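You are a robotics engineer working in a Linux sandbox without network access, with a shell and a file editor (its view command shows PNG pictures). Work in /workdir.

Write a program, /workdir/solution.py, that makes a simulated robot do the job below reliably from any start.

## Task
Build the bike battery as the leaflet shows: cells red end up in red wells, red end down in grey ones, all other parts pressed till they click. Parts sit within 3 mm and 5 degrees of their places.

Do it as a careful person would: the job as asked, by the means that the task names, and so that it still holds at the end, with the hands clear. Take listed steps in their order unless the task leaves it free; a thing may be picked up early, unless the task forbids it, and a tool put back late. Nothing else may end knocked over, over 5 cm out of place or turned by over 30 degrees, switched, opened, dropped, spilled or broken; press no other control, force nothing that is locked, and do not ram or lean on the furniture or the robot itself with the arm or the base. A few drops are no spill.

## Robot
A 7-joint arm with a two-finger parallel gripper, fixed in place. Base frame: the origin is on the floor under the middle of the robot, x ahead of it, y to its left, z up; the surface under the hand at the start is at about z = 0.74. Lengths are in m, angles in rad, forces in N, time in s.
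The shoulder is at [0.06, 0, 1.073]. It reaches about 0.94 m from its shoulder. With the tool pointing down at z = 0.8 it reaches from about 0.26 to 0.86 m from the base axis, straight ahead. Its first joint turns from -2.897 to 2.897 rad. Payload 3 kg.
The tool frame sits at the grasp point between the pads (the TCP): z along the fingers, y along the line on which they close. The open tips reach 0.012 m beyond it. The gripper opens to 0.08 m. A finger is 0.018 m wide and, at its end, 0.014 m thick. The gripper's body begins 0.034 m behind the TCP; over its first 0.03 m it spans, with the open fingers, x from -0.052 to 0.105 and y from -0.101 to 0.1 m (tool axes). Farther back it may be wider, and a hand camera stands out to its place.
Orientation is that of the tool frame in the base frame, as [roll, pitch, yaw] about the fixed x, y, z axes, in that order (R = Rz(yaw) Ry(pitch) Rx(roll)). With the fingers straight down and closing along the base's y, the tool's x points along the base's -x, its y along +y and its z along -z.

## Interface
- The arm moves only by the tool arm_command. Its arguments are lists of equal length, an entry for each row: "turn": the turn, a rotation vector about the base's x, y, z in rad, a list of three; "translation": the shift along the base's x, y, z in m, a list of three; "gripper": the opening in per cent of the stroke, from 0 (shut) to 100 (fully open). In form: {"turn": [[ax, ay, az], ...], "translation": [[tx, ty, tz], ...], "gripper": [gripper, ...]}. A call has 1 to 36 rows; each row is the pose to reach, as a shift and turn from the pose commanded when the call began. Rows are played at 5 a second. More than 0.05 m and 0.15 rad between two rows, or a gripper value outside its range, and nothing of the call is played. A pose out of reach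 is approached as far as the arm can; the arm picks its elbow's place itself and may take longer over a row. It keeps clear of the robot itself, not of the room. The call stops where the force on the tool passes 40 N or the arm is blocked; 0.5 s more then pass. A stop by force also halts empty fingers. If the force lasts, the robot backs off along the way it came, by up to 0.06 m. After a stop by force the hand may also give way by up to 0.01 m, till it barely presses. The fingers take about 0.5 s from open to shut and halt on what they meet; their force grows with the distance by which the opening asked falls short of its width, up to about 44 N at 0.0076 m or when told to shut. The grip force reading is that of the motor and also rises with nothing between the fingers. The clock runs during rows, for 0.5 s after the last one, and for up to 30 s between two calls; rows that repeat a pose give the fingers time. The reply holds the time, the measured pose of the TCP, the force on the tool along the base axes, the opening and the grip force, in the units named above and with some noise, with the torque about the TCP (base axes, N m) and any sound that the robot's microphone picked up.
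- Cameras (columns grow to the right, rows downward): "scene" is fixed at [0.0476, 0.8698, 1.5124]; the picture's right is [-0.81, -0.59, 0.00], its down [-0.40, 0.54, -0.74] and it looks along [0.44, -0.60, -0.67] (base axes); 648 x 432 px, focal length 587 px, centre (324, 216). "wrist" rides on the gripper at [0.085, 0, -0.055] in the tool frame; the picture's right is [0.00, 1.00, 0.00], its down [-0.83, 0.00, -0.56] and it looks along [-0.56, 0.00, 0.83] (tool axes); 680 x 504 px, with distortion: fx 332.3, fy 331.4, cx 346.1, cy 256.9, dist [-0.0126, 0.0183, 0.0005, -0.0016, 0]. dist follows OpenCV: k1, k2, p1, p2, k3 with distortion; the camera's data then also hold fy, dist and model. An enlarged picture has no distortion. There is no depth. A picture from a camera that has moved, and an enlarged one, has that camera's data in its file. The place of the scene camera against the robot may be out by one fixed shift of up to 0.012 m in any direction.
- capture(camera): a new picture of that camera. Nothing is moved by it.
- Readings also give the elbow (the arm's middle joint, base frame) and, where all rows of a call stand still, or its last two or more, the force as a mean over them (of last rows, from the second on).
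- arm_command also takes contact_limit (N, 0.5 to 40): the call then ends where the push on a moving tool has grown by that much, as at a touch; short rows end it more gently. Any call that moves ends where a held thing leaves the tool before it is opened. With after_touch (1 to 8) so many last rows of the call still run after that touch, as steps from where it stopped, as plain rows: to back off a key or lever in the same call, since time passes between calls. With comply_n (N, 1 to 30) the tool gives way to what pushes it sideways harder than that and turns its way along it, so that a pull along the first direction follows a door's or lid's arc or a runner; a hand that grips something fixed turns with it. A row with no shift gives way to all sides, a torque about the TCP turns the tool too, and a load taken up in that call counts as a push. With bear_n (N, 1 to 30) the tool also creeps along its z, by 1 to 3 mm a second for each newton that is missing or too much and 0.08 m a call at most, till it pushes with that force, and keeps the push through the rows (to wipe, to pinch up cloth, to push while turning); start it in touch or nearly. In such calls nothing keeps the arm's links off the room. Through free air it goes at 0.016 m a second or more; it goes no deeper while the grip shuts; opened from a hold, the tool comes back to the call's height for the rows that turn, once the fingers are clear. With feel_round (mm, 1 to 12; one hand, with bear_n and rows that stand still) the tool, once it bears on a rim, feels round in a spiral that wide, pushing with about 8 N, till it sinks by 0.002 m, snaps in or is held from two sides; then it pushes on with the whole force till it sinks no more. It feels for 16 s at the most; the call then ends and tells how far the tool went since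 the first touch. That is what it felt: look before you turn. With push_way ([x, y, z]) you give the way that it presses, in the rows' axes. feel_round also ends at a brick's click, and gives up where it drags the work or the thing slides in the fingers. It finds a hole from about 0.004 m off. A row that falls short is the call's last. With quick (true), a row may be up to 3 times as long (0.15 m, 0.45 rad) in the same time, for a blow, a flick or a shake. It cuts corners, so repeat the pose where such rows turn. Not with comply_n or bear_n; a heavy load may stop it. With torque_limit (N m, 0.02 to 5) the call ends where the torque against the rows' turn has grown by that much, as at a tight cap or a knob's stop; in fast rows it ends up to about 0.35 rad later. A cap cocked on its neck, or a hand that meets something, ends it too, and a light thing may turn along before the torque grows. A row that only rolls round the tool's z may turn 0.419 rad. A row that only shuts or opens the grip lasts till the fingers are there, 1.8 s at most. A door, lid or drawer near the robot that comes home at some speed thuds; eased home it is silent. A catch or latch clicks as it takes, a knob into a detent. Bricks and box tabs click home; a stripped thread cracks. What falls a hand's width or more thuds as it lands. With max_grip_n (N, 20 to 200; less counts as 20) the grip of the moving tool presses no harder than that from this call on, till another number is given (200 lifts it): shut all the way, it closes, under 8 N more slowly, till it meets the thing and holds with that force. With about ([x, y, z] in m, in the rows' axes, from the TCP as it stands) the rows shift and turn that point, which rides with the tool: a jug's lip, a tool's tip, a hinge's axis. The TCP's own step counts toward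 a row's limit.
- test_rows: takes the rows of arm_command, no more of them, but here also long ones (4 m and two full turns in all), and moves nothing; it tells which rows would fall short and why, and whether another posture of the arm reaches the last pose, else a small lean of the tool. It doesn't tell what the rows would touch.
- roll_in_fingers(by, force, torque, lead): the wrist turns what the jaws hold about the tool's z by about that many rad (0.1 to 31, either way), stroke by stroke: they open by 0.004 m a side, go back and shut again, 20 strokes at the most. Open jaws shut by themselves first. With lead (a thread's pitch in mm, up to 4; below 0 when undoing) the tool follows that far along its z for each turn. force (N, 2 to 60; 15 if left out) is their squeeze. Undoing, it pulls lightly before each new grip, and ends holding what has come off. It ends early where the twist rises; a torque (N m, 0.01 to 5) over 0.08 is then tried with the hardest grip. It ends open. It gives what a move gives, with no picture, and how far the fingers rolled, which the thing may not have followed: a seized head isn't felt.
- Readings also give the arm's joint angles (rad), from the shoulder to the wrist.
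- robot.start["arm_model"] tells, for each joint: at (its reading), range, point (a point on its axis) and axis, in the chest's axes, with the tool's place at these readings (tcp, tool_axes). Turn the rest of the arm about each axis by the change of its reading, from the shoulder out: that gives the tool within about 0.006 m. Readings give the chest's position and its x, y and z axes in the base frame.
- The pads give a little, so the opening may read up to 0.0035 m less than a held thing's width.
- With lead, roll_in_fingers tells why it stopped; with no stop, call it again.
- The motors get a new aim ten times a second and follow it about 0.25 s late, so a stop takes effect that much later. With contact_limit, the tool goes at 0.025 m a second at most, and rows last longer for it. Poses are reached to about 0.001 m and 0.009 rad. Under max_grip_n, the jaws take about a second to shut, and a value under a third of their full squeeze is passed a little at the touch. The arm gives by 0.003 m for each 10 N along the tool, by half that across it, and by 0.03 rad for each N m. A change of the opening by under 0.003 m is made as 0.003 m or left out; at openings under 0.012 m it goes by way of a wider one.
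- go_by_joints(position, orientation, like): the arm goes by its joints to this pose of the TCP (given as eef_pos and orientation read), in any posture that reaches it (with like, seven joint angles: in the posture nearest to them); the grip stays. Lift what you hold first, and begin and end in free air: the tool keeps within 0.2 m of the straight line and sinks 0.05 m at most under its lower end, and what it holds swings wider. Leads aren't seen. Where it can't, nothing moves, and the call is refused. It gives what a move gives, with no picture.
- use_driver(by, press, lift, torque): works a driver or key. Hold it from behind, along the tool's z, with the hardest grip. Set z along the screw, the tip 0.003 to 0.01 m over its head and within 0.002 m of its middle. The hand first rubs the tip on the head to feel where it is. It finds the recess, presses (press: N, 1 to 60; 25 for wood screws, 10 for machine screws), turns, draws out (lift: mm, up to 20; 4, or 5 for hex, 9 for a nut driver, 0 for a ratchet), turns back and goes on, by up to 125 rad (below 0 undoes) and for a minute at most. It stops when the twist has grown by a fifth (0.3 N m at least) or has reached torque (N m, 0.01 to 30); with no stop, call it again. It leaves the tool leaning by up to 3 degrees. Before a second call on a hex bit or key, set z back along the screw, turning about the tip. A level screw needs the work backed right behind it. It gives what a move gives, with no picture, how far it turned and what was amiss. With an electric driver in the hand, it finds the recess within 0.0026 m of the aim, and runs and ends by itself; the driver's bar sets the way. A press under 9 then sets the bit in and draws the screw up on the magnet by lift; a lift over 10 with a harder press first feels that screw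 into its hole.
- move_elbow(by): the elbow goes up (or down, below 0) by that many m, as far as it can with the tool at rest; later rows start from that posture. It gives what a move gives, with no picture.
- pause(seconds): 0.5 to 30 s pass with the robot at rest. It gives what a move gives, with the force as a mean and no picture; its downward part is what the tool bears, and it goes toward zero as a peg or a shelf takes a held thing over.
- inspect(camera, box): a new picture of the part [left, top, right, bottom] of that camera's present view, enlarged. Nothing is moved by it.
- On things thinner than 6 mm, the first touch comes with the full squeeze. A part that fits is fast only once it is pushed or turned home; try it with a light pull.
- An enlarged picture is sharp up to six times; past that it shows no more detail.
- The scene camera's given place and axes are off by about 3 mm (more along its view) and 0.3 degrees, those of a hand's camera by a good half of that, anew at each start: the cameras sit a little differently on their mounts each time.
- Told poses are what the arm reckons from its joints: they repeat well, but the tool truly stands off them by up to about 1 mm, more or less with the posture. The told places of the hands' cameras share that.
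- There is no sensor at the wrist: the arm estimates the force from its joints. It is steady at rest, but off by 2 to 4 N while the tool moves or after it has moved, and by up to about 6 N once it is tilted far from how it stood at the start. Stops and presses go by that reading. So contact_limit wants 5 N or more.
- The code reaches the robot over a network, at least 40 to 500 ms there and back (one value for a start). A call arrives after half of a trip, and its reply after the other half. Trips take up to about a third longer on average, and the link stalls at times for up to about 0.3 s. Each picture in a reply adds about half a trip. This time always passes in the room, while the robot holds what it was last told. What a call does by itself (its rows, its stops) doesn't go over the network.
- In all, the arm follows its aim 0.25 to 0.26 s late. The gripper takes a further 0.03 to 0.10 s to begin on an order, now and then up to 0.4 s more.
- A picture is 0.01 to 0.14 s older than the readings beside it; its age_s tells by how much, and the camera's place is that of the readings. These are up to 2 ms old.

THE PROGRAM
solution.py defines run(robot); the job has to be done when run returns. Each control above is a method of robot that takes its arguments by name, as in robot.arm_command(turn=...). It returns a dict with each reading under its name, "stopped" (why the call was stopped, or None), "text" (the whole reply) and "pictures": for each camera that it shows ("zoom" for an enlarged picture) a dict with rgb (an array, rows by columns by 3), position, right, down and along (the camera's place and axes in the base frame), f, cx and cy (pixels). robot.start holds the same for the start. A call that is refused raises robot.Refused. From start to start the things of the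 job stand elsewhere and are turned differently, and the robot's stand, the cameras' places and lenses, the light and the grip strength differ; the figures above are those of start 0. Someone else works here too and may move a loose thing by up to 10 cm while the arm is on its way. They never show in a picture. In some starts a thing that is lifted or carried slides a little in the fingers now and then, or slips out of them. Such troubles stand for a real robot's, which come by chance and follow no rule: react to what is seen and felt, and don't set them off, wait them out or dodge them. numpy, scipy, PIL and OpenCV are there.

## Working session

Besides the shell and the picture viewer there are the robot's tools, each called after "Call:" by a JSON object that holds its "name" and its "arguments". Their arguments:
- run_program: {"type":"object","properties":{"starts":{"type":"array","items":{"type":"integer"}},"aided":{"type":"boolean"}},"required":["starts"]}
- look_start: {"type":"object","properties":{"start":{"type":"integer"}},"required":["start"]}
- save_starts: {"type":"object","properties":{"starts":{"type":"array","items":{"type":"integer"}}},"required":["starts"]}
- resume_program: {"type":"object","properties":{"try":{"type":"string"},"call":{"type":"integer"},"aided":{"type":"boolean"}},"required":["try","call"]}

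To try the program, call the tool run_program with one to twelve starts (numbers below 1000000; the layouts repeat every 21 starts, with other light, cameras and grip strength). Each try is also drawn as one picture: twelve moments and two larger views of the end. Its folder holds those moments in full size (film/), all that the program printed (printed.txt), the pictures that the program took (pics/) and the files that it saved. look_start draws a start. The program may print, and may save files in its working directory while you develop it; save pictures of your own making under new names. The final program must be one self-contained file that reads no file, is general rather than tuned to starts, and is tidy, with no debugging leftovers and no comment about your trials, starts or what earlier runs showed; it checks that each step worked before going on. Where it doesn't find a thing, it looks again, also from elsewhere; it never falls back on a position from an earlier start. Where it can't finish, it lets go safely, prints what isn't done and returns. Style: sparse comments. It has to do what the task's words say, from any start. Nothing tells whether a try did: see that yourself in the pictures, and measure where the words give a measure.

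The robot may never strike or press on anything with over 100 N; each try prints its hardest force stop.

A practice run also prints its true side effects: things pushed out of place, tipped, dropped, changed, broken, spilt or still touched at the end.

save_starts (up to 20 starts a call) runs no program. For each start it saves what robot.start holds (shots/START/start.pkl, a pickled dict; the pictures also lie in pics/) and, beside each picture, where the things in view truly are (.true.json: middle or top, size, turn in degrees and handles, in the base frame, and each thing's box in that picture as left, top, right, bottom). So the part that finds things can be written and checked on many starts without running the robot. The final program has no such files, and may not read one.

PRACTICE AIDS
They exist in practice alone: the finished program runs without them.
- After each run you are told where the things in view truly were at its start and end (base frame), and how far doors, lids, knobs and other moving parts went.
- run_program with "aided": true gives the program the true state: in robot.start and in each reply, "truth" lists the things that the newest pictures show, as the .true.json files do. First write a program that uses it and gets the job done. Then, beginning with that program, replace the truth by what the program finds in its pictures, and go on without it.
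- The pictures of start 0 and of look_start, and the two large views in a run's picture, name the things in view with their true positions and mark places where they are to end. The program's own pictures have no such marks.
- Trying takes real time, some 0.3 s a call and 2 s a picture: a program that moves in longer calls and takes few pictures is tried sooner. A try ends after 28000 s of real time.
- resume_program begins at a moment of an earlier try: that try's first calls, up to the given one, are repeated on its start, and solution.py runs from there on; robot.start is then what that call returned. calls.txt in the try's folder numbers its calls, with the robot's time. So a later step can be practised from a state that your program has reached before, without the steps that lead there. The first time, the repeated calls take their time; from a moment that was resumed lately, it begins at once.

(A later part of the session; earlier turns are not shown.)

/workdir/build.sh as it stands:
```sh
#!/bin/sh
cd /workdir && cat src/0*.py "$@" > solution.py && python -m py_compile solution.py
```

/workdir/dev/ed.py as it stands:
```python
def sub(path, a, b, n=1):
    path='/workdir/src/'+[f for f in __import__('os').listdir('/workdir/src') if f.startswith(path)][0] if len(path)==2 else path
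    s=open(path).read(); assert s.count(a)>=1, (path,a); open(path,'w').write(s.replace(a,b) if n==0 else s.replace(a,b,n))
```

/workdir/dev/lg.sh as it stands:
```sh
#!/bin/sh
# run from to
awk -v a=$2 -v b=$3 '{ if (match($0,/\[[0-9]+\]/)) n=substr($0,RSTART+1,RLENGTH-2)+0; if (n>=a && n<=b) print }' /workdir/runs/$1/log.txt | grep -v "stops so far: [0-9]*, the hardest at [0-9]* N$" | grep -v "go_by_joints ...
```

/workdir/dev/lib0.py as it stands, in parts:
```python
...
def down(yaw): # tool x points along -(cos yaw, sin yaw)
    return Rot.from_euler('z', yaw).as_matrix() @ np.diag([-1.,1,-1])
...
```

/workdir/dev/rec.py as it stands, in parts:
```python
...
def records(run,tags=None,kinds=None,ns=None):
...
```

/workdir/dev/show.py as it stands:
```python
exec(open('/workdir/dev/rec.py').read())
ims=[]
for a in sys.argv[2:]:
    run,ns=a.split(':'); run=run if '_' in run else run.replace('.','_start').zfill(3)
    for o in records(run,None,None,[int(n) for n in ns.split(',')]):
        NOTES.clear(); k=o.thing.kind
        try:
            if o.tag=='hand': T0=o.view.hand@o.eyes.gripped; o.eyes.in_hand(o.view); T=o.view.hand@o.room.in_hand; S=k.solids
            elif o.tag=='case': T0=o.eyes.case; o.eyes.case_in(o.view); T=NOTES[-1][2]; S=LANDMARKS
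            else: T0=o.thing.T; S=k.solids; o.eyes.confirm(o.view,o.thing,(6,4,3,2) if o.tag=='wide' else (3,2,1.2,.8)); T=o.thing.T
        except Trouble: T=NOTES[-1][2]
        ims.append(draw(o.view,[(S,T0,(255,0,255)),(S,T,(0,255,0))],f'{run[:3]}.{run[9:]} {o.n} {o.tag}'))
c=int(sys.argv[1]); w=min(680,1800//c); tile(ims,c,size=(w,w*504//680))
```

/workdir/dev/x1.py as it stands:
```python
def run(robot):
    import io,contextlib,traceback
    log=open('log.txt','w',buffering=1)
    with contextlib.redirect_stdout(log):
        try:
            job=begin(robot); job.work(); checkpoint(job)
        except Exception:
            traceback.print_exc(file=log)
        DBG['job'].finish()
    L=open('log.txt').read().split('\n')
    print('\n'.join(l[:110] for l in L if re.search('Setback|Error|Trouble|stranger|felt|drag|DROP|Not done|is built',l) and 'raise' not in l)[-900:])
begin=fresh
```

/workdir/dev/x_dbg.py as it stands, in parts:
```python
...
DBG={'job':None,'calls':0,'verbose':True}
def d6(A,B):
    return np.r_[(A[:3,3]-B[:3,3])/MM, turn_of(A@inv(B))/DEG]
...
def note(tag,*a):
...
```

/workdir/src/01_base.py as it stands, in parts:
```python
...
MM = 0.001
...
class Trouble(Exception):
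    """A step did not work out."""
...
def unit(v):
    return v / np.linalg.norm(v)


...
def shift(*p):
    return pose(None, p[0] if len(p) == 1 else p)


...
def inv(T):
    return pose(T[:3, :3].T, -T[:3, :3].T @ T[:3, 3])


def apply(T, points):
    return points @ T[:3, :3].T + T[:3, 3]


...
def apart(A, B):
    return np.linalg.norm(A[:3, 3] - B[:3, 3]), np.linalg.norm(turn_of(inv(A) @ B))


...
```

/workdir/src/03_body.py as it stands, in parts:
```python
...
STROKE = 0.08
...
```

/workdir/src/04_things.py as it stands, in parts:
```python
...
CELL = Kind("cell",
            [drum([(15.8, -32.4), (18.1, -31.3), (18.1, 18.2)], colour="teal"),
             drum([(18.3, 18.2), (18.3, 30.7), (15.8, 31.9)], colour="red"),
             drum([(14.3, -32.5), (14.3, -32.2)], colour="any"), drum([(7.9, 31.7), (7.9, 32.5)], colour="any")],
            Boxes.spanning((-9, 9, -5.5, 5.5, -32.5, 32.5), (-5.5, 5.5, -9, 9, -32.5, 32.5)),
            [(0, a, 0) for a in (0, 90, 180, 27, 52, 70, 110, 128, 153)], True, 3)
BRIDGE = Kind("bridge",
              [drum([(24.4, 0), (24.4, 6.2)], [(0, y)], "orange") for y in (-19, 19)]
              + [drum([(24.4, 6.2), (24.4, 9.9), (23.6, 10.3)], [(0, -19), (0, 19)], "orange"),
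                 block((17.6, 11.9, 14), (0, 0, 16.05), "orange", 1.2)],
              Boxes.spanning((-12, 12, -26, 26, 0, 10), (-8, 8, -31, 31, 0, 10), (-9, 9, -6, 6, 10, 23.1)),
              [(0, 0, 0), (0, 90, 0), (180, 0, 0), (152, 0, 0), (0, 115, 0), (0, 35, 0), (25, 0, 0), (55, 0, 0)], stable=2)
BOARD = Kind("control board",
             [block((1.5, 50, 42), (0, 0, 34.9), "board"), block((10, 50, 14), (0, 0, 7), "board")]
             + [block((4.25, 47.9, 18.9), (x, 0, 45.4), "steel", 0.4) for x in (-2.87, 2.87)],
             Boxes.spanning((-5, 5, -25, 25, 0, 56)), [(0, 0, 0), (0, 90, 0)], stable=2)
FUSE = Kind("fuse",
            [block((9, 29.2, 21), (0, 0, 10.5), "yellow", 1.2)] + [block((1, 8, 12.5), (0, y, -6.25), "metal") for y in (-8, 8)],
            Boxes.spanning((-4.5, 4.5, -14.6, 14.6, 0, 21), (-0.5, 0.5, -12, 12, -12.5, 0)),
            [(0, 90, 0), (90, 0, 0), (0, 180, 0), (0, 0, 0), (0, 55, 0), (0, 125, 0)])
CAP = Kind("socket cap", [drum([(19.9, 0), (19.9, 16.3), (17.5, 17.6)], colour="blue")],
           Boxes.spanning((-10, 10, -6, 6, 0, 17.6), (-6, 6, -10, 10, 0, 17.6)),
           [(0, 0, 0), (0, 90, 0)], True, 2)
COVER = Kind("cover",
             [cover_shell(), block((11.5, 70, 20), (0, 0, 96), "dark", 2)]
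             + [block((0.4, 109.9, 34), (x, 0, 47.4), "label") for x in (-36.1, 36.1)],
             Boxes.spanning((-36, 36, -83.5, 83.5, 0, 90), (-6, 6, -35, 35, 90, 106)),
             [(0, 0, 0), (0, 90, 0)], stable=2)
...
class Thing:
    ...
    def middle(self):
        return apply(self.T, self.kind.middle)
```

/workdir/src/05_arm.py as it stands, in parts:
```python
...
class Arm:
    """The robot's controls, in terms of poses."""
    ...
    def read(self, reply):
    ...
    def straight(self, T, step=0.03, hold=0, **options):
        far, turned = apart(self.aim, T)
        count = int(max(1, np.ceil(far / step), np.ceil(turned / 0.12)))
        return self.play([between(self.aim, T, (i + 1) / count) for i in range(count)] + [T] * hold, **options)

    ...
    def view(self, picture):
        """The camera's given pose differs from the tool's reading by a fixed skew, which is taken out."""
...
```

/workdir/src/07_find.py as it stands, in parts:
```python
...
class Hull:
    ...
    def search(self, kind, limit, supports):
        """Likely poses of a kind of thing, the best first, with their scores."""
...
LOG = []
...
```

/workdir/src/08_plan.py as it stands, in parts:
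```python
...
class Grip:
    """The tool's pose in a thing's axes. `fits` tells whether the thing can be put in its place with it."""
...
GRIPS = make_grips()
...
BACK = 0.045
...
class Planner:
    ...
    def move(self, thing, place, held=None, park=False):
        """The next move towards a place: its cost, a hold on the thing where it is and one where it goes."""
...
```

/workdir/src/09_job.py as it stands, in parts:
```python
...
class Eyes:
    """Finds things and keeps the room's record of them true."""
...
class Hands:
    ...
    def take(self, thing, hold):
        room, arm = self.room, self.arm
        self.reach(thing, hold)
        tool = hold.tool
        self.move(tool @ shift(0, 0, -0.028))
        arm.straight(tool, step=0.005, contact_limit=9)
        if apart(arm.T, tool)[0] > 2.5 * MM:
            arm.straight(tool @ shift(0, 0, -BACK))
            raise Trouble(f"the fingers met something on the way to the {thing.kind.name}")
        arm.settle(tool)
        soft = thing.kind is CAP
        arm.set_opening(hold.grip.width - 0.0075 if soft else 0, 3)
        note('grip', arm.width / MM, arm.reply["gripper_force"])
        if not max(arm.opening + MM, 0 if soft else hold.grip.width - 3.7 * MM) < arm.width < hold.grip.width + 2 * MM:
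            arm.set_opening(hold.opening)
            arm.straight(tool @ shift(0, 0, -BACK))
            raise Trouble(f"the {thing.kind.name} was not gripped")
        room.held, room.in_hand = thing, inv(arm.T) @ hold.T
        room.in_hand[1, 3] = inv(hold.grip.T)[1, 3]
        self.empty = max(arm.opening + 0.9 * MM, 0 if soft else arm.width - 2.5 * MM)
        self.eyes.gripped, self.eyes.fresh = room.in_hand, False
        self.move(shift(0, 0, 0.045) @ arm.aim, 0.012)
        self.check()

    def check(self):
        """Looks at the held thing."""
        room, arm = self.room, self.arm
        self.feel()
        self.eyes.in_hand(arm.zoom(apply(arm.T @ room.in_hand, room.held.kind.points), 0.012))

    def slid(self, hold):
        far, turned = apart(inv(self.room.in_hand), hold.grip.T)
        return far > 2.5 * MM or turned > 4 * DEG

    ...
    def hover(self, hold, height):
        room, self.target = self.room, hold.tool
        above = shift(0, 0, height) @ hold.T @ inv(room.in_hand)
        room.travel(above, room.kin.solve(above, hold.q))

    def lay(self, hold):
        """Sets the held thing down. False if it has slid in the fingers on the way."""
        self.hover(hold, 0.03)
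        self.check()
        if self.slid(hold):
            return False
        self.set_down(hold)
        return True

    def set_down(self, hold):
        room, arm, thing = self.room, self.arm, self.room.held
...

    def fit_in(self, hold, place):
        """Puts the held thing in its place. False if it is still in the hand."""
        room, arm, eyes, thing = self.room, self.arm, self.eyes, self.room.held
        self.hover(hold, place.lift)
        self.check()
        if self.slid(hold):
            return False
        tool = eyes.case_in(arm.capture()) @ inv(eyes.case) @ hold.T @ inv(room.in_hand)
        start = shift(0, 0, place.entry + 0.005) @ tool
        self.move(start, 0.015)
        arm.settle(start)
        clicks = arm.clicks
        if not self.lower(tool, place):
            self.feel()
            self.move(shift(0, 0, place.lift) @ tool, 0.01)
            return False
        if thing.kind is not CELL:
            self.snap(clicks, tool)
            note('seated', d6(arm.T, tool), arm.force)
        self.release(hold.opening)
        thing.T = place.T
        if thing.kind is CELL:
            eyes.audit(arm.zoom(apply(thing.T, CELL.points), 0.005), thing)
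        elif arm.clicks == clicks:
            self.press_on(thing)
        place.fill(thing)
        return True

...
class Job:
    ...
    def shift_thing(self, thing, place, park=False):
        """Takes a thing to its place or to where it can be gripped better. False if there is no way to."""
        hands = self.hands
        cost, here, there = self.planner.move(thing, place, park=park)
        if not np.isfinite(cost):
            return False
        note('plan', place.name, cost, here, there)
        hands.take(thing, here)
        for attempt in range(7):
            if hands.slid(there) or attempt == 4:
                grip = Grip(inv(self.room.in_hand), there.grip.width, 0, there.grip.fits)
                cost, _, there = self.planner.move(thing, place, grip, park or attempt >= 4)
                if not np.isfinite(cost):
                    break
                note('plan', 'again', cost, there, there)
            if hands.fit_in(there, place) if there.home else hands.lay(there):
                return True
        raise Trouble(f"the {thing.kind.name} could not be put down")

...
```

```bash
cd /workdir && grep -n -B6 -A3 "passe[ds] 40\|over 40\|hardest at 40" runs/018_start7/log.txt | head -24 | cut -c1-250; echo; dev/lg.sh 018_start14 405 515 200; echo; grep -h audit runs/018_*/log.txt | awk '{print $(NF-4), $(NF-2), $NF}' | sort | head -8;  grep -h audit runs/018_*/log.txt | awk '{print $(NF-2)-$NF,$(NF-4), $(NF-2), $NF}' | sort | head -8
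```

```text
183-  [387] wide bridge moved [ 0.35 -0.04 -0.62  0.49  0.51 -0.2 ] share 0.91 like 0.97
184-  [389] close bridge moved [ 0.67  0.22 -0.12 -0.24 -0.76  0.12] share 0.97 like 0.91
185-  [394] grip 22.3 35.1
186-  [396] hand moved [ 0.21 -0.23  0.21  0.05  0.03  0.08] share 0.88 like 0.78
187-    [398] go_by_joints {} at [-106.74 -412.74   51.42] F [-0.9 -0.5 -0.5] w 22.3 | 
188-  [399] hand moved [ 0.32 -0.15  0.17 -0.02 -0.06  0.04] share 0.43 like 0.68
189:    [401] arm_command {'contact_limit': 5} at [-106.64 -412.44   20.82] F [-0.2 -0.3 -1. ] w 22.3 | stops so far: 1, the hardest at 40 N stopped in row 8: the force on the tool passed its limit at 40 N (the readings are from after the stop); the 
190:    [402] arm_command {} at [-106.64 -412.44   20.82] F [-0.3 -0.5 -0.9] w 39.2 | stops so far: 1, the hardest at 40 N
191:    [403] arm_command {} at [-107.14 -412.54   65.62] F [-0.2 -1.2 -1.5] w 39.2 | stops so far: 1, the hardest at 40 N
192-[403] t=586 PLAN a bridge 2.8 w12 t45o8>t45o8 home=True from [-116.56 -406.36   12.2 ]
193:    [404] arm_command {} at [ -67.24 -434.64  104.22] F [ 0.4 -2.8 -0.3] w 28.1 | stops so far: 1, the hardest at 40 N
194-  [405] wide bridge moved [ 4.6  -0.64 -0.04  0.    0.    0.38] share 0.95 like 0.99
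195:    [406] arm_command {} at [ -62.04 -435.04   48.52] F [ 1.1 -2.3 -1.5] w 28.1 | stops so far: 1, the hardest at 40 N
196-  [407] close bridge moved [ 1.49 -0.91  0.06 -0.   -0.   -0.41] share 0.51 like 0.84
197:    [408] arm_command {} at [ -71.64 -430.44   35.92] F [-0.1 -2.1 -1.4] w 28.1 | stops so far: 1, the hardest at 40 N
198:    [409] arm_command {'contact_limit': 9} at [ -88.74 -420.34   15.52] F [-0.7 -3.5 -0.2] w 28.1 | stops so far: 1, the hardest at 40 N
199:    [410] arm_command {} at [ -88.74 -420.34   15.52] F [-0.7 -3.2 -0.2] w 11.2 | stops so far: 1, the hardest at 40 N
200-  [410] grip 11.2 35.0
201:    [411] arm_command {} at [ -88.34 -419.84   60.92] F [-0.2 -2.9 -0.8] w 11.2 | stops so far: 1, the hardest at 40 N
202-  [412] slide 0.4 0.9 [ 2.81 -0.04  0.95  0.05 13.33 -0.04]
203-  [412] hand moved [0. 0. 0. 0. 0. 0.] share 0.40 like 0.98
204-[412] t=599 PLAN again 2.2 w12 t58o8>t58o8 home=True from [ 0.  52.  73.2]
205:    [413] arm_command {} at [ -71.23 -193.34  205.42] F [ 1.8 -3.7  1.1] w 11.2 | stops so far: 1, the hardest at 40 N
206:    [414] arm_command {} at [  0.17  60.66 124.92] F [ 1.6 -1.1  1.2] w 11.2 | stops so far: 1, the hardest at 40 N

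  [405] hand moved [-0.65  0.07 -0.04  0.02 -0.47 -0.03] share 1.00 like 0.99
  [407] hand moved [-0.7   0.04  0.01  0.03 -0.44 -0.03] share 0.98 like 0.99
  [408] case [-0.16 -0.16 -0.18  0.    0.   -0.03] share 0.42
    [412] {'contact_limit': 7} at [  0.32 -78.24  69.42] F [-3.3  0.4  1.3] w 49.1 | stopped in row 8: touch
  [412] touch [-0.09  1.09  0.89  0.01 -0.03  0.04] [-3.3  0.4  1.3]
  [413] press [ 0.3  0.3 -0.1] [-3.84  0.07  4.09] 0
    [414] {} at [  0.11 -78.59  68.52] F [-2.9 -0.1  5.5] w 49.1 | heard: snap
  [414] press [ 0.1 -0.4 -0.9] [-2.92  0.17  5.63] 1
  [415] seated [ 0.01  0.69 -0.01  0.05  0.01 -0.01] [-3.2  0.6 -0.1]
[417] t=585 PLAN the fuse 7.8 w34 t0o8>t0o8 home=False from [ 142.9  -108.14    4.5 ]
  [420] wide fuse moved [ 0.    0.55  0.01 -0.    0.   -0.02] share 0.80 like 0.83
  [422] close fuse moved [0.54 0.66 0.02 0.   0.   3.43] share 0.39 like 0.12
Setback: the fuse is not where it was.
[440] t=630 PLAN the fuse 2.9 w29 t15o8>t75o8 home=True from [ 200.46 -180.68    4.5 ]
  [444] wide fuse moved [ 0.58  0.52 -0.02  0.   -0.    0.01] share 0.97 like 1.00
  [446] close fuse moved [ 0.13 -0.35 -0.07 -0.    0.   -0.01] share 1.00 like 0.99
  [451] grip 27.900000000000002 47.0
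  [453] hand moved [ 0.03 -0.04  0.1   0.01  0.21  0.01] share 1.00 like 0.52
  [455] hand moved [ 0.13 -0.05  0.12  0.    0.19  0.01] share 1.00 like 0.77
  [456] case [ 0.15  0.42 -0.08  0.    0.   -0.02] share 0.68
    [458] {'contact_limit': 7} at [   0.83 -125.97   57.22] F [-3.7  2.  -2.9] w 27.9 | stopped in row 6: touch
  [458] touch [ 0.47  0.36  8.27 -0.28  0.17  0.26] [-3.7  2.  -2.9]
    [459] {'bear_n': 10, 'feel_round': 4, 'push_way': [0, 0, -1]} at [   1.04 -124.76   53.62] F [-7.5 -4.5  8.2] w 27.9 | the tool went since the first touch: [-0.0009, 0.0009, -0.0019]
    [460] {'contact_limit': 7} at [   1.82 -124.83   50.02] F [-4.2 -0.7  1.8] w 27.9 | heard: snap stopped in row 3: touch
  [460] felt [ 0.37  1.86  1.07 -1.22  0.06 -0.04] [-4.2 -0.7  1.8]
  [461] seated [ 0.37  1.96  1.07 -1.3   0.06  0.06] [-4.56 -2.19  2.1 ]
[463] t=689 PLAN the socket cap 1.6 w20 t23o8>t23o8 home=True from [ -83.   -299.67    0.  ]
  [465] wide socket cap moved [ 0.23 -0.4   0.01  0.    0.    0.  ] share 1.00 like 1.00
  [467] close socket cap moved [-0.1  -0.06  0.01  0.    0.    0.  ] share 1.00 like 1.00
Setback: the fingers met something on the way to the socket cap.
[488] t=728 PLAN the socket cap 1.6 w20 t23o8>t23o8 home=True from [ -83.03 -300.      0.  ]
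  [492] wide socket cap moved [ 0.04 -0.12  0.    0.    0.    0.  ] share 1.00 like 1.00
  [494] close socket cap moved [-0.13 -0.02  0.06  0.    0.    0.  ] share 1.00 like 1.00
  [499] grip 15.1 20.8
  [501] hand moved [-0.25  0.03  0.34 -0.   -0.09 -0.  ] share 0.73 like 1.00
  [503] hand moved [ 0.07 -0.08  0.18  0.01 -0.    0.  ] share 0.98 like 0.85
  [504] case [ 0.08  0.93 -0.26  0.    0.   -0.02] share 0.82
    [508] {'contact_limit': 7} at [ 0.42 93.59 33.42] F [-2.8 -0.6  2. ] w 18.9 | stopped in row 7: touch
  [508] touch [-0.14  0.35  2.59  0.25 -0.14  0.29] [-2.8 -0.6  2. ]
  [509] press [ 0.2  0.2 -0.1] [-2.92 -1.58  5.82] 0
  [510] press [ 0.3  0.2 -0.2] [-3.2  -1.15  9.44] 0
  [511] press [ 0.2  0.2 -0.3] [-2.2  -2.24 13.57] 0
    [512] {} at [ 0.14 93.17 32.02] F [-2.  -3.9 17.6] w 18.9 | heard: snap
  [512] press [ 0.1 -0.5 -1.4] [-2.39 -4.35 18.49] 1
  [513] seated [-0.04 -0.25  1.29  0.28 -0.29  0.21] [-2.2  0.2  2.2]
[515] t=777 PLAN drag 5.2 w34 t0o2>t0o2 home=False from [97.84 45.98 36.3 ]

0.77 0.86 0.48
0.81 0.88 0.00
0.81 0.93 0.55
0.81 0.94 0.44
0.81 0.98 0.45
0.82 0.97 0.39
0.83 0.94 0.29
0.84 0.85 0.35
0.35 0.92 1.00 0.65
0.37 0.88 0.92 0.55
0.38 0.77 0.86 0.48
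0.38 0.81 0.93 0.55
0.4 0.89 1.00 0.60
0.4 0.90 1.00 0.60
0.41 0.87 0.98 0.57
0.44 0.87 0.93 0.49
```

```bash
cd /workdir && sed -n 463,472p runs/018_start14/calls.txt; sed -n 488,500p runs/018_start14/calls.txt; dev/lg.sh 018_start7 355 420 170 | sed 's/the commanded pose.*//' | head -60; python dev/show.py 4 018.7:387,389,396,399,405,407,412,415
```

```text
463 688.6 s arm_command
464 695.2 s arm_command
465 695.2 s capture
466 696.3 s arm_command
467 696.4 s inspect
468 697.2 s arm_command
469 698.9 s arm_command
470 699.9 s arm_command
471 701.6 s arm_command
472 706.6 s arm_command
488 727.6 s capture
489 745.6 s arm_command
490 747.8 s arm_command
491 749.3 s go_by_joints
492 749.3 s capture
493 750.4 s arm_command
494 750.5 s inspect
495 751.3 s arm_command
496 753.1 s arm_command
497 753.8 s arm_command
498 754.6 s arm_command
499 756.1 s arm_command
500 757.5 s arm_command
  [355] press [ 0.3 -0.1 -0.4] [-2.16 -1.13 16.97] 0
    [356] {} at [ 0.37  0.96 96.22] F [-3.  -2.  20.3] w 11.2 | heard: snap
  [356] press [-0.1 -0.4 -1.6] [-3.   -1.9  20.34] 1
  [357] seated [ 0.25  0.1  -0.63  0.   -0.51 -0.3 ] [0.3 2.6 1.9]
[359] t=517 PLAN a bridge 0.0 w12 t0o8>t0o8 home=True from [-120.78 -463.75    0.  ]
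  [361] wide bridge moved [-0.42 -0.36 -0.03  0.    0.    0.39] share 0.84 like 0.92
  [363] close bridge moved [-0.01  0.08  0.03  0.    0.   -0.15] share 1.00 like 0.93
  [368] grip 11.2 35.1
  [370] hand moved [-0.52 -0.02 -0.08  0.03 -0.02 -0.04] share 0.98 like 0.99
  [372] hand moved [-0.52 -0.01 -0.03  0.03 -0.04 -0.03] share 0.98 like 0.98
  [373] case [ 0.22 -0.02  0.01  0.    0.    0.01] share 0.69
    [377] {'contact_limit': 7} at [-0.03 25.96 96.92] F [-0.5 -1.4  1.3] w 11.2 | stopped in row 5: touch
  [377] touch [-0.26 -0.    1.03  0.32  0.14  0.09] [-0.5 -1.4  1.3]
  [378] press [ 0.3  0.1 -0.1] [-1.11 -1.73  4.74] 0
  [379] press [ 0.3  0.3 -0.2] [-0.71 -2.39  8.58] 0
  [380] press [ 0.3  0.3 -0.3] [-1.2  -1.63 12.51] 0
  [381] press [ 0.4  0.2 -0.4] [-2.58 -1.06 18.37] 0
    [382] {} at [-0.03 25.96 95.62] F [-2.3 -1.3 20.4] w 11.2 | heard: snap
  [382] press [ 0.   0.  -1.3] [-2.35 -1.33 20.74] 1
  [383] seated [-0.26 -0.   -0.27  0.21 -0.27  0.09] [-0.4 -0.8  1.4]
[385] t=547 PLAN a bridge 8.3 w23 t14o8>t0o8 home=False from [ 184.26 -116.92   14.58]
  [387] wide bridge moved [ 0.35 -0.04 -0.62  0.49  0.51 -0.2 ] share 0.91 like 0.97
  [389] close bridge moved [ 0.67  0.22 -0.12 -0.24 -0.76  0.12] share 0.97 like 0.91
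  [394] grip 22.3 35.1
  [396] hand moved [ 0.21 -0.23  0.21  0.05  0.03  0.08] share 0.88 like 0.78
  [399] hand moved [ 0.32 -0.15  0.17 -0.02 -0.06  0.04] share 0.43 like 0.68
    [401] {'contact_limit': 5} at [-106.64 -412.44   20.82] F [-0.2 -0.3 -1. ] w 22.3 |  stopped in row 8: the force on the tool passed its limit at 40 N (the readings ar
[403] t=586 PLAN a bridge 2.8 w12 t45o8>t45o8 home=True from [-116.56 -406.36   12.2 ]
  [405] wide bridge moved [ 4.6  -0.64 -0.04  0.    0.    0.38] share 0.95 like 0.99
  [407] close bridge moved [ 1.49 -0.91  0.06 -0.   -0.   -0.41] share 0.51 like 0.84
  [410] grip 11.2 35.0
  [412] slide 0.4 0.9 [ 2.81 -0.04  0.95  0.05 13.33 -0.04]
  [412] hand moved [0. 0. 0. 0. 0. 0.] share 0.40 like 0.98
[412] t=599 PLAN again 2.2 w12 t58o8>t58o8 home=True from [ 0.  52.  73.2]
  [415] hand moved [ 0.25 -0.   -0.2  -0.02  0.06  0.02] share 0.65 like 0.56
  [416] case [-0.18 -0.03 -0.59  0.    0.    0.03] share 0.57
    [420] {'contact_limit': 7} at [ -0.63  60.06 100.82] F [-0.3  0.1  3.6] w 11.2 |  stopped in row 5: touch
  [420] touch [-0.43  0.11  1.6  -0.08  0.03  0.33] [-0.3  0.1  3.6]
```

View /workdir/v/a.png

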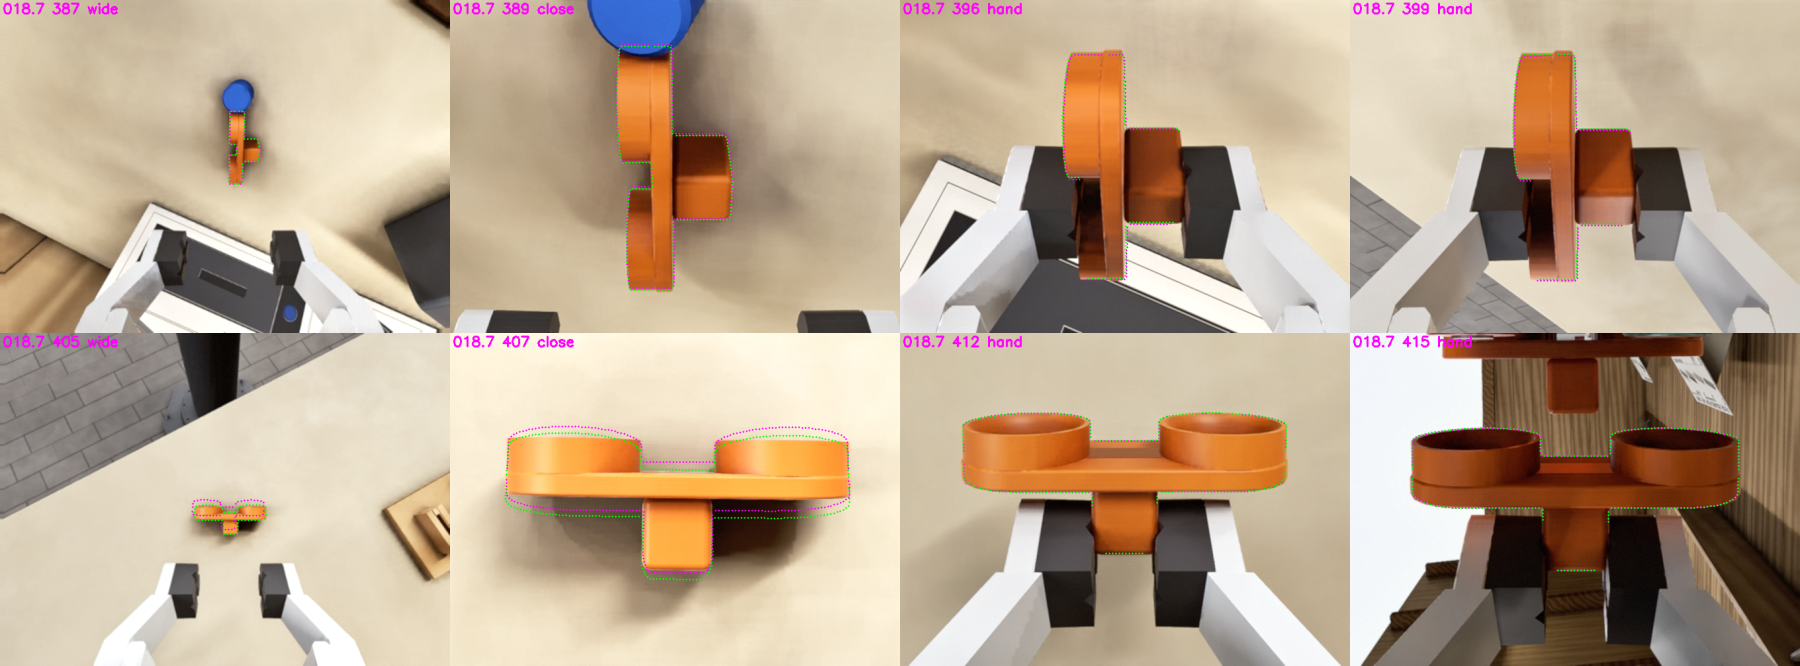

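```bash
cd /workdir && cat > dev/q3.py <<'E'
exec(open('/workdir/dev/rec.py').read())
import re,os
kind=sys.argv[1]
for d in sorted(glob.glob('/workdir/runs/0[1-9][0-9]_start*')):
    run=os.path.basename(d)
    if run[:3]<sys.argv[2] or not os.path.exists(d+'/fits.pkl') or not os.path.exists(d+'/log.txt'): continue
    L=open(d+'/log.txt').read()
    for o in records(run,['case'],[kind]):
        m=[(int(a),t,np.array(b.split(),float)) for a,t,b in re.findall(r'\[(\d+)\] (touch|felt|seated|case) \[([^\]]*)\]',L) if o.n<=int(a)<o.n+22]
        C=o.eyes.case[:3,:3]; out=f'{run[:3]}.{run[9:]:2} {o.n} z{C.T@o.view.hand[:3,2]} x{(C.T@o.view.hand[:3,0])[1:]}'
        seen=set()
        for a,t,v in m:
            if t in seen or t=='felt': continue
            seen.add(t); out+=f' {t[0]}{(C.T@v[:3]).round(1)}'
            if t=='seated': out+=f' r{(C.T@v[3:]).round(1)}'; break
        print(out)
E
python dev/q3.py fuse 013
```

```text
014.1  425 z[-0.    0.87 -0.5 ] x[0.5  0.87] c[-0.   0.5  0.4] t[ 0.3 -0.1  5.8] s[-0.5 -0.1  0.4] r[ 0.1 -0.1 -0.3]
014.4  411 z[ 0.    0.7  -0.71] x[-0.71 -0.7 ] c[ 0.2 -0.4 -0.2] t[0.2 0.4 6.1] s[0.2 0.4 0.4] r[0. 0. 0.]
014.8  405 z[-0.    0.97 -0.25] x[0.25 0.97] c[-0.2  0.5  0.4] t[ 0.2 -0.2  5.6] s[ 0.  -0.2  0.5] r[ 0.2 -0.3  0.2]
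014.9  411 z[ 0.    0.97 -0.26] x[0.26 0.97] c[-0.   0.2  0.1] t[ 0.2 -0.4  5.4] s[-0.4 -0.1  0.1] r[ 0.3 -0.1  0.2]
017.10 476 z[ 0.    0.92 -0.39] x[0.39 0.92] c[0.8 0.7 0.2] t[0.  0.3 9.8] s[-0.9 -2.4  0.6] r[ 1.7 -0.8  0.8]
017.11 427 z[-0.    0.87 -0.5 ] x[0.5  0.87] c[ 0.1 -0.4  0. ] t[ 1.  -0.1 10.6] s[1.1 1.6 0.4] r[ 0.3  0.5 -0.3]
017.3  523 z[ 0.02  0.92 -0.39] x[0.39 0.92] c[-0.4  0.8  0.3] t[0.2 0.4 6.3] s[ 0.9 -0.3 -0.5] r[ 0.4 -0.1  0.2]
017.6  488 z[ 0.    0.77 -0.64] x[0.64 0.77] c[0.1 0.7 0.5] t[ 0.1 -0.1  8.4] s[-1.2 -0.4  1.8] r[ 1.3 -1.2 -0.2]
018.12 418 z[ 0.    0.77 -0.64] x[-0.64 -0.77] c[-0.3  0.2 -0.7] t[0.1 0.5 8. ] s[1.6 2.5 1. ] r[0.1 1.1 0.2]
018.13 411 z[ 0.    0.92 -0.39] x[0.39 0.92] c[0.3 0.2 0.2] t[0.2 0.1 4.6] s[ 0.3 -0.4 -0.3] r[ 0.6 -0.2  0.1]
018.14 456 z[ 0.    0.96 -0.27] x[0.27 0.96] c[ 0.4  0.2 -0.1] t[ 0.6 -0.1  8.3] s[1.6 1.1 1.1] r[-0.9  1.   0.1]
018.15 416 z[-0.    0.92 -0.4 ] x[0.4  0.92] c[ 0.7 -0.3 -0.3] t[ 0.5 -0.2 10.2] s[-0.   1.3  0.2] r[ 0.2 -0.1 -0.2]
018.5  412 z[-0.01  0.92 -0.39] x[0.39 0.92] c[ 0.5  0.1 -0.1] t[0.6 0.1 7.8] s[0.5 0.6 0. ] r[-0.2 -0.2 -2.1]
018.7  468 z[ 0.    0.87 -0.5 ] x[0.5  0.87] c[-0.2 -0.3 -0.2] t[ 0.7 -0.1  5.9] s[ 0.4 -0.1  1.7] r[ 0.   0.  -0.3]
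```

```bash
cd /workdir && for f in runs/01[3-8]_*/log.txt; do awk -v f=$(basename $(dirname $f)) '/PLAN/{p=$0} /left the tool|slipped out/{ if ($0 !~ /^Setback: the arm/) {print f, substr(p,1,110); print "      ", substr($0,1,130)}}' $f; done; echo; grep -c "slide" runs/01[3-8]_*/log.txt | tr '\n' ' '; echo; grep -h -B1 "is not where" runs/01[3-8]_*/log.txt | grep moved | cut -c1-110
```

```text
017_start10 [59] t=120 PLAN a cell, red end up 0.0 w18 t0o8>t0o8 home=True from [  1.59 254.23  36.5 ]
           [69] arm_command {} at [  1.08 253.39  99.65] F [ 0.5 -0.5 -0.7] w 0.0 | stopped in row 4: the held thing left the tool; the c
017_start10 [59] t=120 PLAN a cell, red end up 0.0 w18 t0o8>t0o8 home=True from [  1.59 254.23  36.5 ]
       Setback: the cell slipped out of the fingers.
017_start10 [351] t=569 PLAN a bridge 0.0 w12 t0o8>t0o8 home=True from [ 117.11 -397.8     0.  ]
           [364] arm_command {} at [  89.25 -130.25  140.75] F [ 1.1 -0.2  0.8] w 0.0 | heard: thud stopped in row 14: the held thing lef
017_start3 [200] t=292 PLAN a cell, red end down 1.2 w18 t0o8>t0o3 home=True from [-25.44 347.52  36.5 ]
           [212] arm_command {} at [-10.24  57.94 182.89] F [-1.3  0.3  1.5] w 0.0 | heard: thud stopped in row 12: the held thing left t
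017_start3 [268] t=406 PLAN a cell, red end down 1.2 w18 t0o8>t0o3 home=True from [ -32.23 -487.32   32.5 ]
           [278] arm_command {} at [ -32.38 -486.57  103.09] F [0.8 0.2 1.3] w 0.0 | stopped in row 4: the held thing left the tool; the 
017_start3 [268] t=406 PLAN a cell, red end down 1.2 w18 t0o8>t0o3 home=True from [ -32.23 -487.32   32.5 ]
       Setback: the cell slipped out of the fingers.
017_start3 [420] t=610 PLAN a bridge 0.0 w12 t0o8>t0o8 home=True from [ 105.33 -461.26    0.  ]
           [431] arm_command {} at [ 119.47 -385.69  147.29] F [0.9 0.3 1.6] w 0.0 | heard: thud stopped in row 5: the held thing left th
017_start6 [186] t=286 PLAN a cell, red end down 1.2 w18 t0o8>t0o3 home=True from [ 47.55 312.64  36.5 ]
           [196] arm_command {} at [ 45.71 313.56 107.12] F [ 0.4  1.  -2.7] w 0.0 | stopped in row 4: the held thing left the tool; the 
017_start6 [186] t=286 PLAN a cell, red end down 1.2 w18 t0o8>t0o3 home=True from [ 47.55 312.64  36.5 ]
       Setback: the cell slipped out of the fingers.
017_start7 [56] t=102 PLAN a cell, red end up 0.0 w18 t0o8>t0o8 home=True from [ 28.32 230.53  36.5 ]
           [70] arm_command {} at [ 34.17  35.45 168.13] F [-0.1  0.6 -0.1] w 0.0 | stopped in row 8: the held thing left the tool; the c
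017_start7 [356] t=552 PLAN a bridge 0.0 w12 t0o8>t0o8 home=True from [ 203.73 -245.94    0.  ]
           [367] arm_command {} at [ 184.21 -197.62  148.83] F [-1.1 -0.3 -0.3] w 0.0 | heard: thud stopped in row 5: the held thing left
018_start7 [251] t=361 PLAN a bridge 0.6 w12 t15o8>t15o8 home=True from [176.87 -25.45   0.  ]
           [263] arm_command {} at [170.37 -27.95 138.82] F [-1.4 -1.1 -0.6] w 0.0 | stopped in row 4: the held thing left the tool; the 

runs/014_start1/log.txt:1 runs/014_start3/log.txt:0 runs/014_start4/log.txt:0 runs/014_start5/log.txt:0 runs/014_start8/log.txt:0 runs/014_start9/log.txt:0 runs/017_start10/log.txt:0 runs/017_start11/log.txt:0 runs/017_start3/log.txt:3 runs/017_start5/log.txt:0 runs/017_start6/log.txt:0 runs/017_start7/log.txt:1 runs/018_start12/log.txt:0 runs/018_start13/log.txt:0 runs/018_start14/log.txt:0 runs/018_start15/log.txt:1 runs/018_start5/log.txt:0 runs/018_start7/log.txt:2 
  [389] close fuse moved [0. 0. 0. 0. 0. 0.] share 0.00 like 0.00
  [308] close bridge moved [0. 0. 0. 0. 0. 0.] share 0.00 like 0.00
  [510] close fuse moved [-0.53  2.53  0.03  0.   -0.   -1.73] share 0.10 like 0.00
  [422] close fuse moved [0.54 0.66 0.02 0.   0.   3.43] share 0.39 like 0.12
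```

```bash
cd /workdir && python - <<'E'
exec(open('dev/ed.py').read())
sub('04','[(0, 0, 0), (0, 90, 0), (180, 0, 0), (152, 0, 0), (0, 115, 0), (0, 35, 0), (25, 0, 0), (55, 0, 0)]','[(0, 0, 0), (0, 104, 0), (180, 0, 0), (152, 0, 0), (0, 85, 0), (0, 135, 0), (0, 35, 0), (25, 0, 0), (55, 0, 0)]')
sub('09','''        if apart(arm.T, tool)[0] > 2.5 * MM:
            arm.straight(tool @ shift(0, 0, -BACK))
            raise Trouble(f"the fingers met something on the way to the {thing.kind.name}")
''','''        note('down', d6(arm.T, tool))
        if apart(arm.T, tool)[0] > (2.5 if arm.stopped else 6) * MM:
            arm.straight(tool @ shift(0, 0, -BACK))
            raise Trouble(f"the fingers did not get to the {thing.kind.name}")
''')
sub('09','''    def fit_in(self, hold, place):
        """Puts the held thing in its place. False if it is still in the hand."""''','''    def fit_in(self, hold, place, attempt):
        """Puts the held thing in its place. False if it is still in the hand; later attempts aim a little nearer or farther."""''')
sub('09','''        start = shift(0, 0, place.entry + 0.005) @ tool
''','''        tool = shift((0, 2, -2)[attempt % 3] * MM * unit(np.cross(tool[:3, 1], Z) + 1e-9 * X)) @ tool
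        start = shift(0, 0, place.entry + 0.005) @ tool
''')
sub('09','''        for attempt in range(7):
            if hands.slid(there) or attempt == 4:
                grip = Grip(inv(self.room.in_hand), there.grip.width, 0, there.grip.fits)
                cost, _, there = self.planner.move(thing, place, grip, park or attempt >= 4)
                if not np.isfinite(cost):
                    break
                note('plan', 'again', cost, there, there)
            if hands.fit_in(there, place) if there.home else hands.lay(there):
                return True
''','''        misses = 0
        for _ in range(8):
            if hands.slid(there) or there.home and misses == 4:
                grip = Grip(inv(self.room.in_hand), there.grip.width, 0, there.grip.fits)
                cost, _, there = self.planner.move(thing, place, grip, park or misses == 4)
                if not np.isfinite(cost):
                    break
                note('plan', 'again', cost, there, there)
            hands.hover(there, place.lift if there.home else 0.03)
            hands.check()
            if hands.slid(there):
                continue
            if not there.home:
                hands.set_down(there)
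                return True
            if hands.fit_in(there, place, misses):
                return True
            misses += 1
''')
sub('09','''        self.hover(hold, place.lift)
        self.check()
        if self.slid(hold):
            return False
        tool = eyes''','''        tool = eyes''')
sub('09','''    def lay(self, hold):
        """Sets the held thing down. False if it has slid in the fingers on the way."""
        self.hover(hold, 0.03)
        self.check()
        if self.slid(hold):
            return False
        self.set_down(hold)
        return True

''','')
open('dev/x5.py','w').write('''ODDS={CELL:0.15,BRIDGE:0.3,BOARD:0.6,FUSE:0.6,CAP:0.8,COVER:0.3}
_along=Arm.along
def _drop_along(self,path,step=0.04):
    job=DBG['job']; held=job.room.held
    if 'rng' not in DBG: DBG['rng']=np.random.default_rng(int(abs(self.T[0,3])*1e5)+SEED); DBG['dropped']=[]
    rng=DBG['rng']
    if held is None or apart(path[0],path[-1])[0]<0.06 or DBG['dropped'].count(held.kind)>=(2 if held.kind in(CELL,BRIDGE) else 1) or rng.random()>ODDS[held.kind]:
        return _along(self,path,step)
    DBG['dropped'].append(held.kind)
    real=self.play
    def play(poses,**o):
        k=int(rng.uniform(0.15,0.85)*min(len(poses),30))+1; poses=poses[:k+2]
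        while apart(self.aim,poses[-1])[1]>2.6: poses=poses[:-1]
        rows=self.rows(poses); g=min(100,100*(self.width+0.012)/STROKE)
        rows['gripper'][-2:]=[g]*len(rows['gripper'][-2:])
        self.read(self.robot.arm_command(**rows)); self.aim=poses[-1]
        self.read(self.robot.arm_command(**self.rows([self.aim]*4)))
        print('DROP',held.kind.name,(apply(inv(job.eyes.case),self.T[:3,3])/MM).round())
        self.stopped='dropped'; self.aim=self.T
        return False
    self.play=play
    try: return _along(self,path,step)
    finally: del self.play
Arm.along=_drop_along
_survey=Eyes.survey
def _logged(self,views=()):
    before=[(t.kind,t.T) for t in self.room.things]; LOG.clear()
    _survey(self,views)
    if len(before)>1:
        for t in self.room.things:
            if t.kind in GRIPS and not any(k is t.kind and np.linalg.norm(apply(T,k.middle)-t.middle())<0.004 for k,T in before):
                m=max([l[3] for l in LOG if l[0]==t.kind.name and np.linalg.norm(apply(l[4],t.kind.middle)-t.middle())<0.006]+[0])
                print('DROP found',t.kind.name,(apply(inv(self.case),t.middle())/MM).round(),'tilt',round(np.degrees(np.arccos(t.T[2,2].clip(-1,1)))),'level',t.level,f'{m:.2f}')
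        if len(self.room.things)!=23: print('DROP count',len(self.room.things))
Eyes.survey=_logged
SEED=0
''')
sub('dev/x1.py',"l[:110] for l in L if re.search('Setback|Error|Trouble|stranger|felt|drag|DROP|Not done|is built',l) and 'raise' not in l)[-900:])",
 "l[:100] for l in L if re.search('Setback|Error|Trouble|stranger|DROP|Not done|is built',l) and 'raise' not in l and '(dropped)' not in l)[-1300:])")
E
./build.sh dev/x_dbg.py dev/x1.py dev/x5.py
```

```text
(no output)
```

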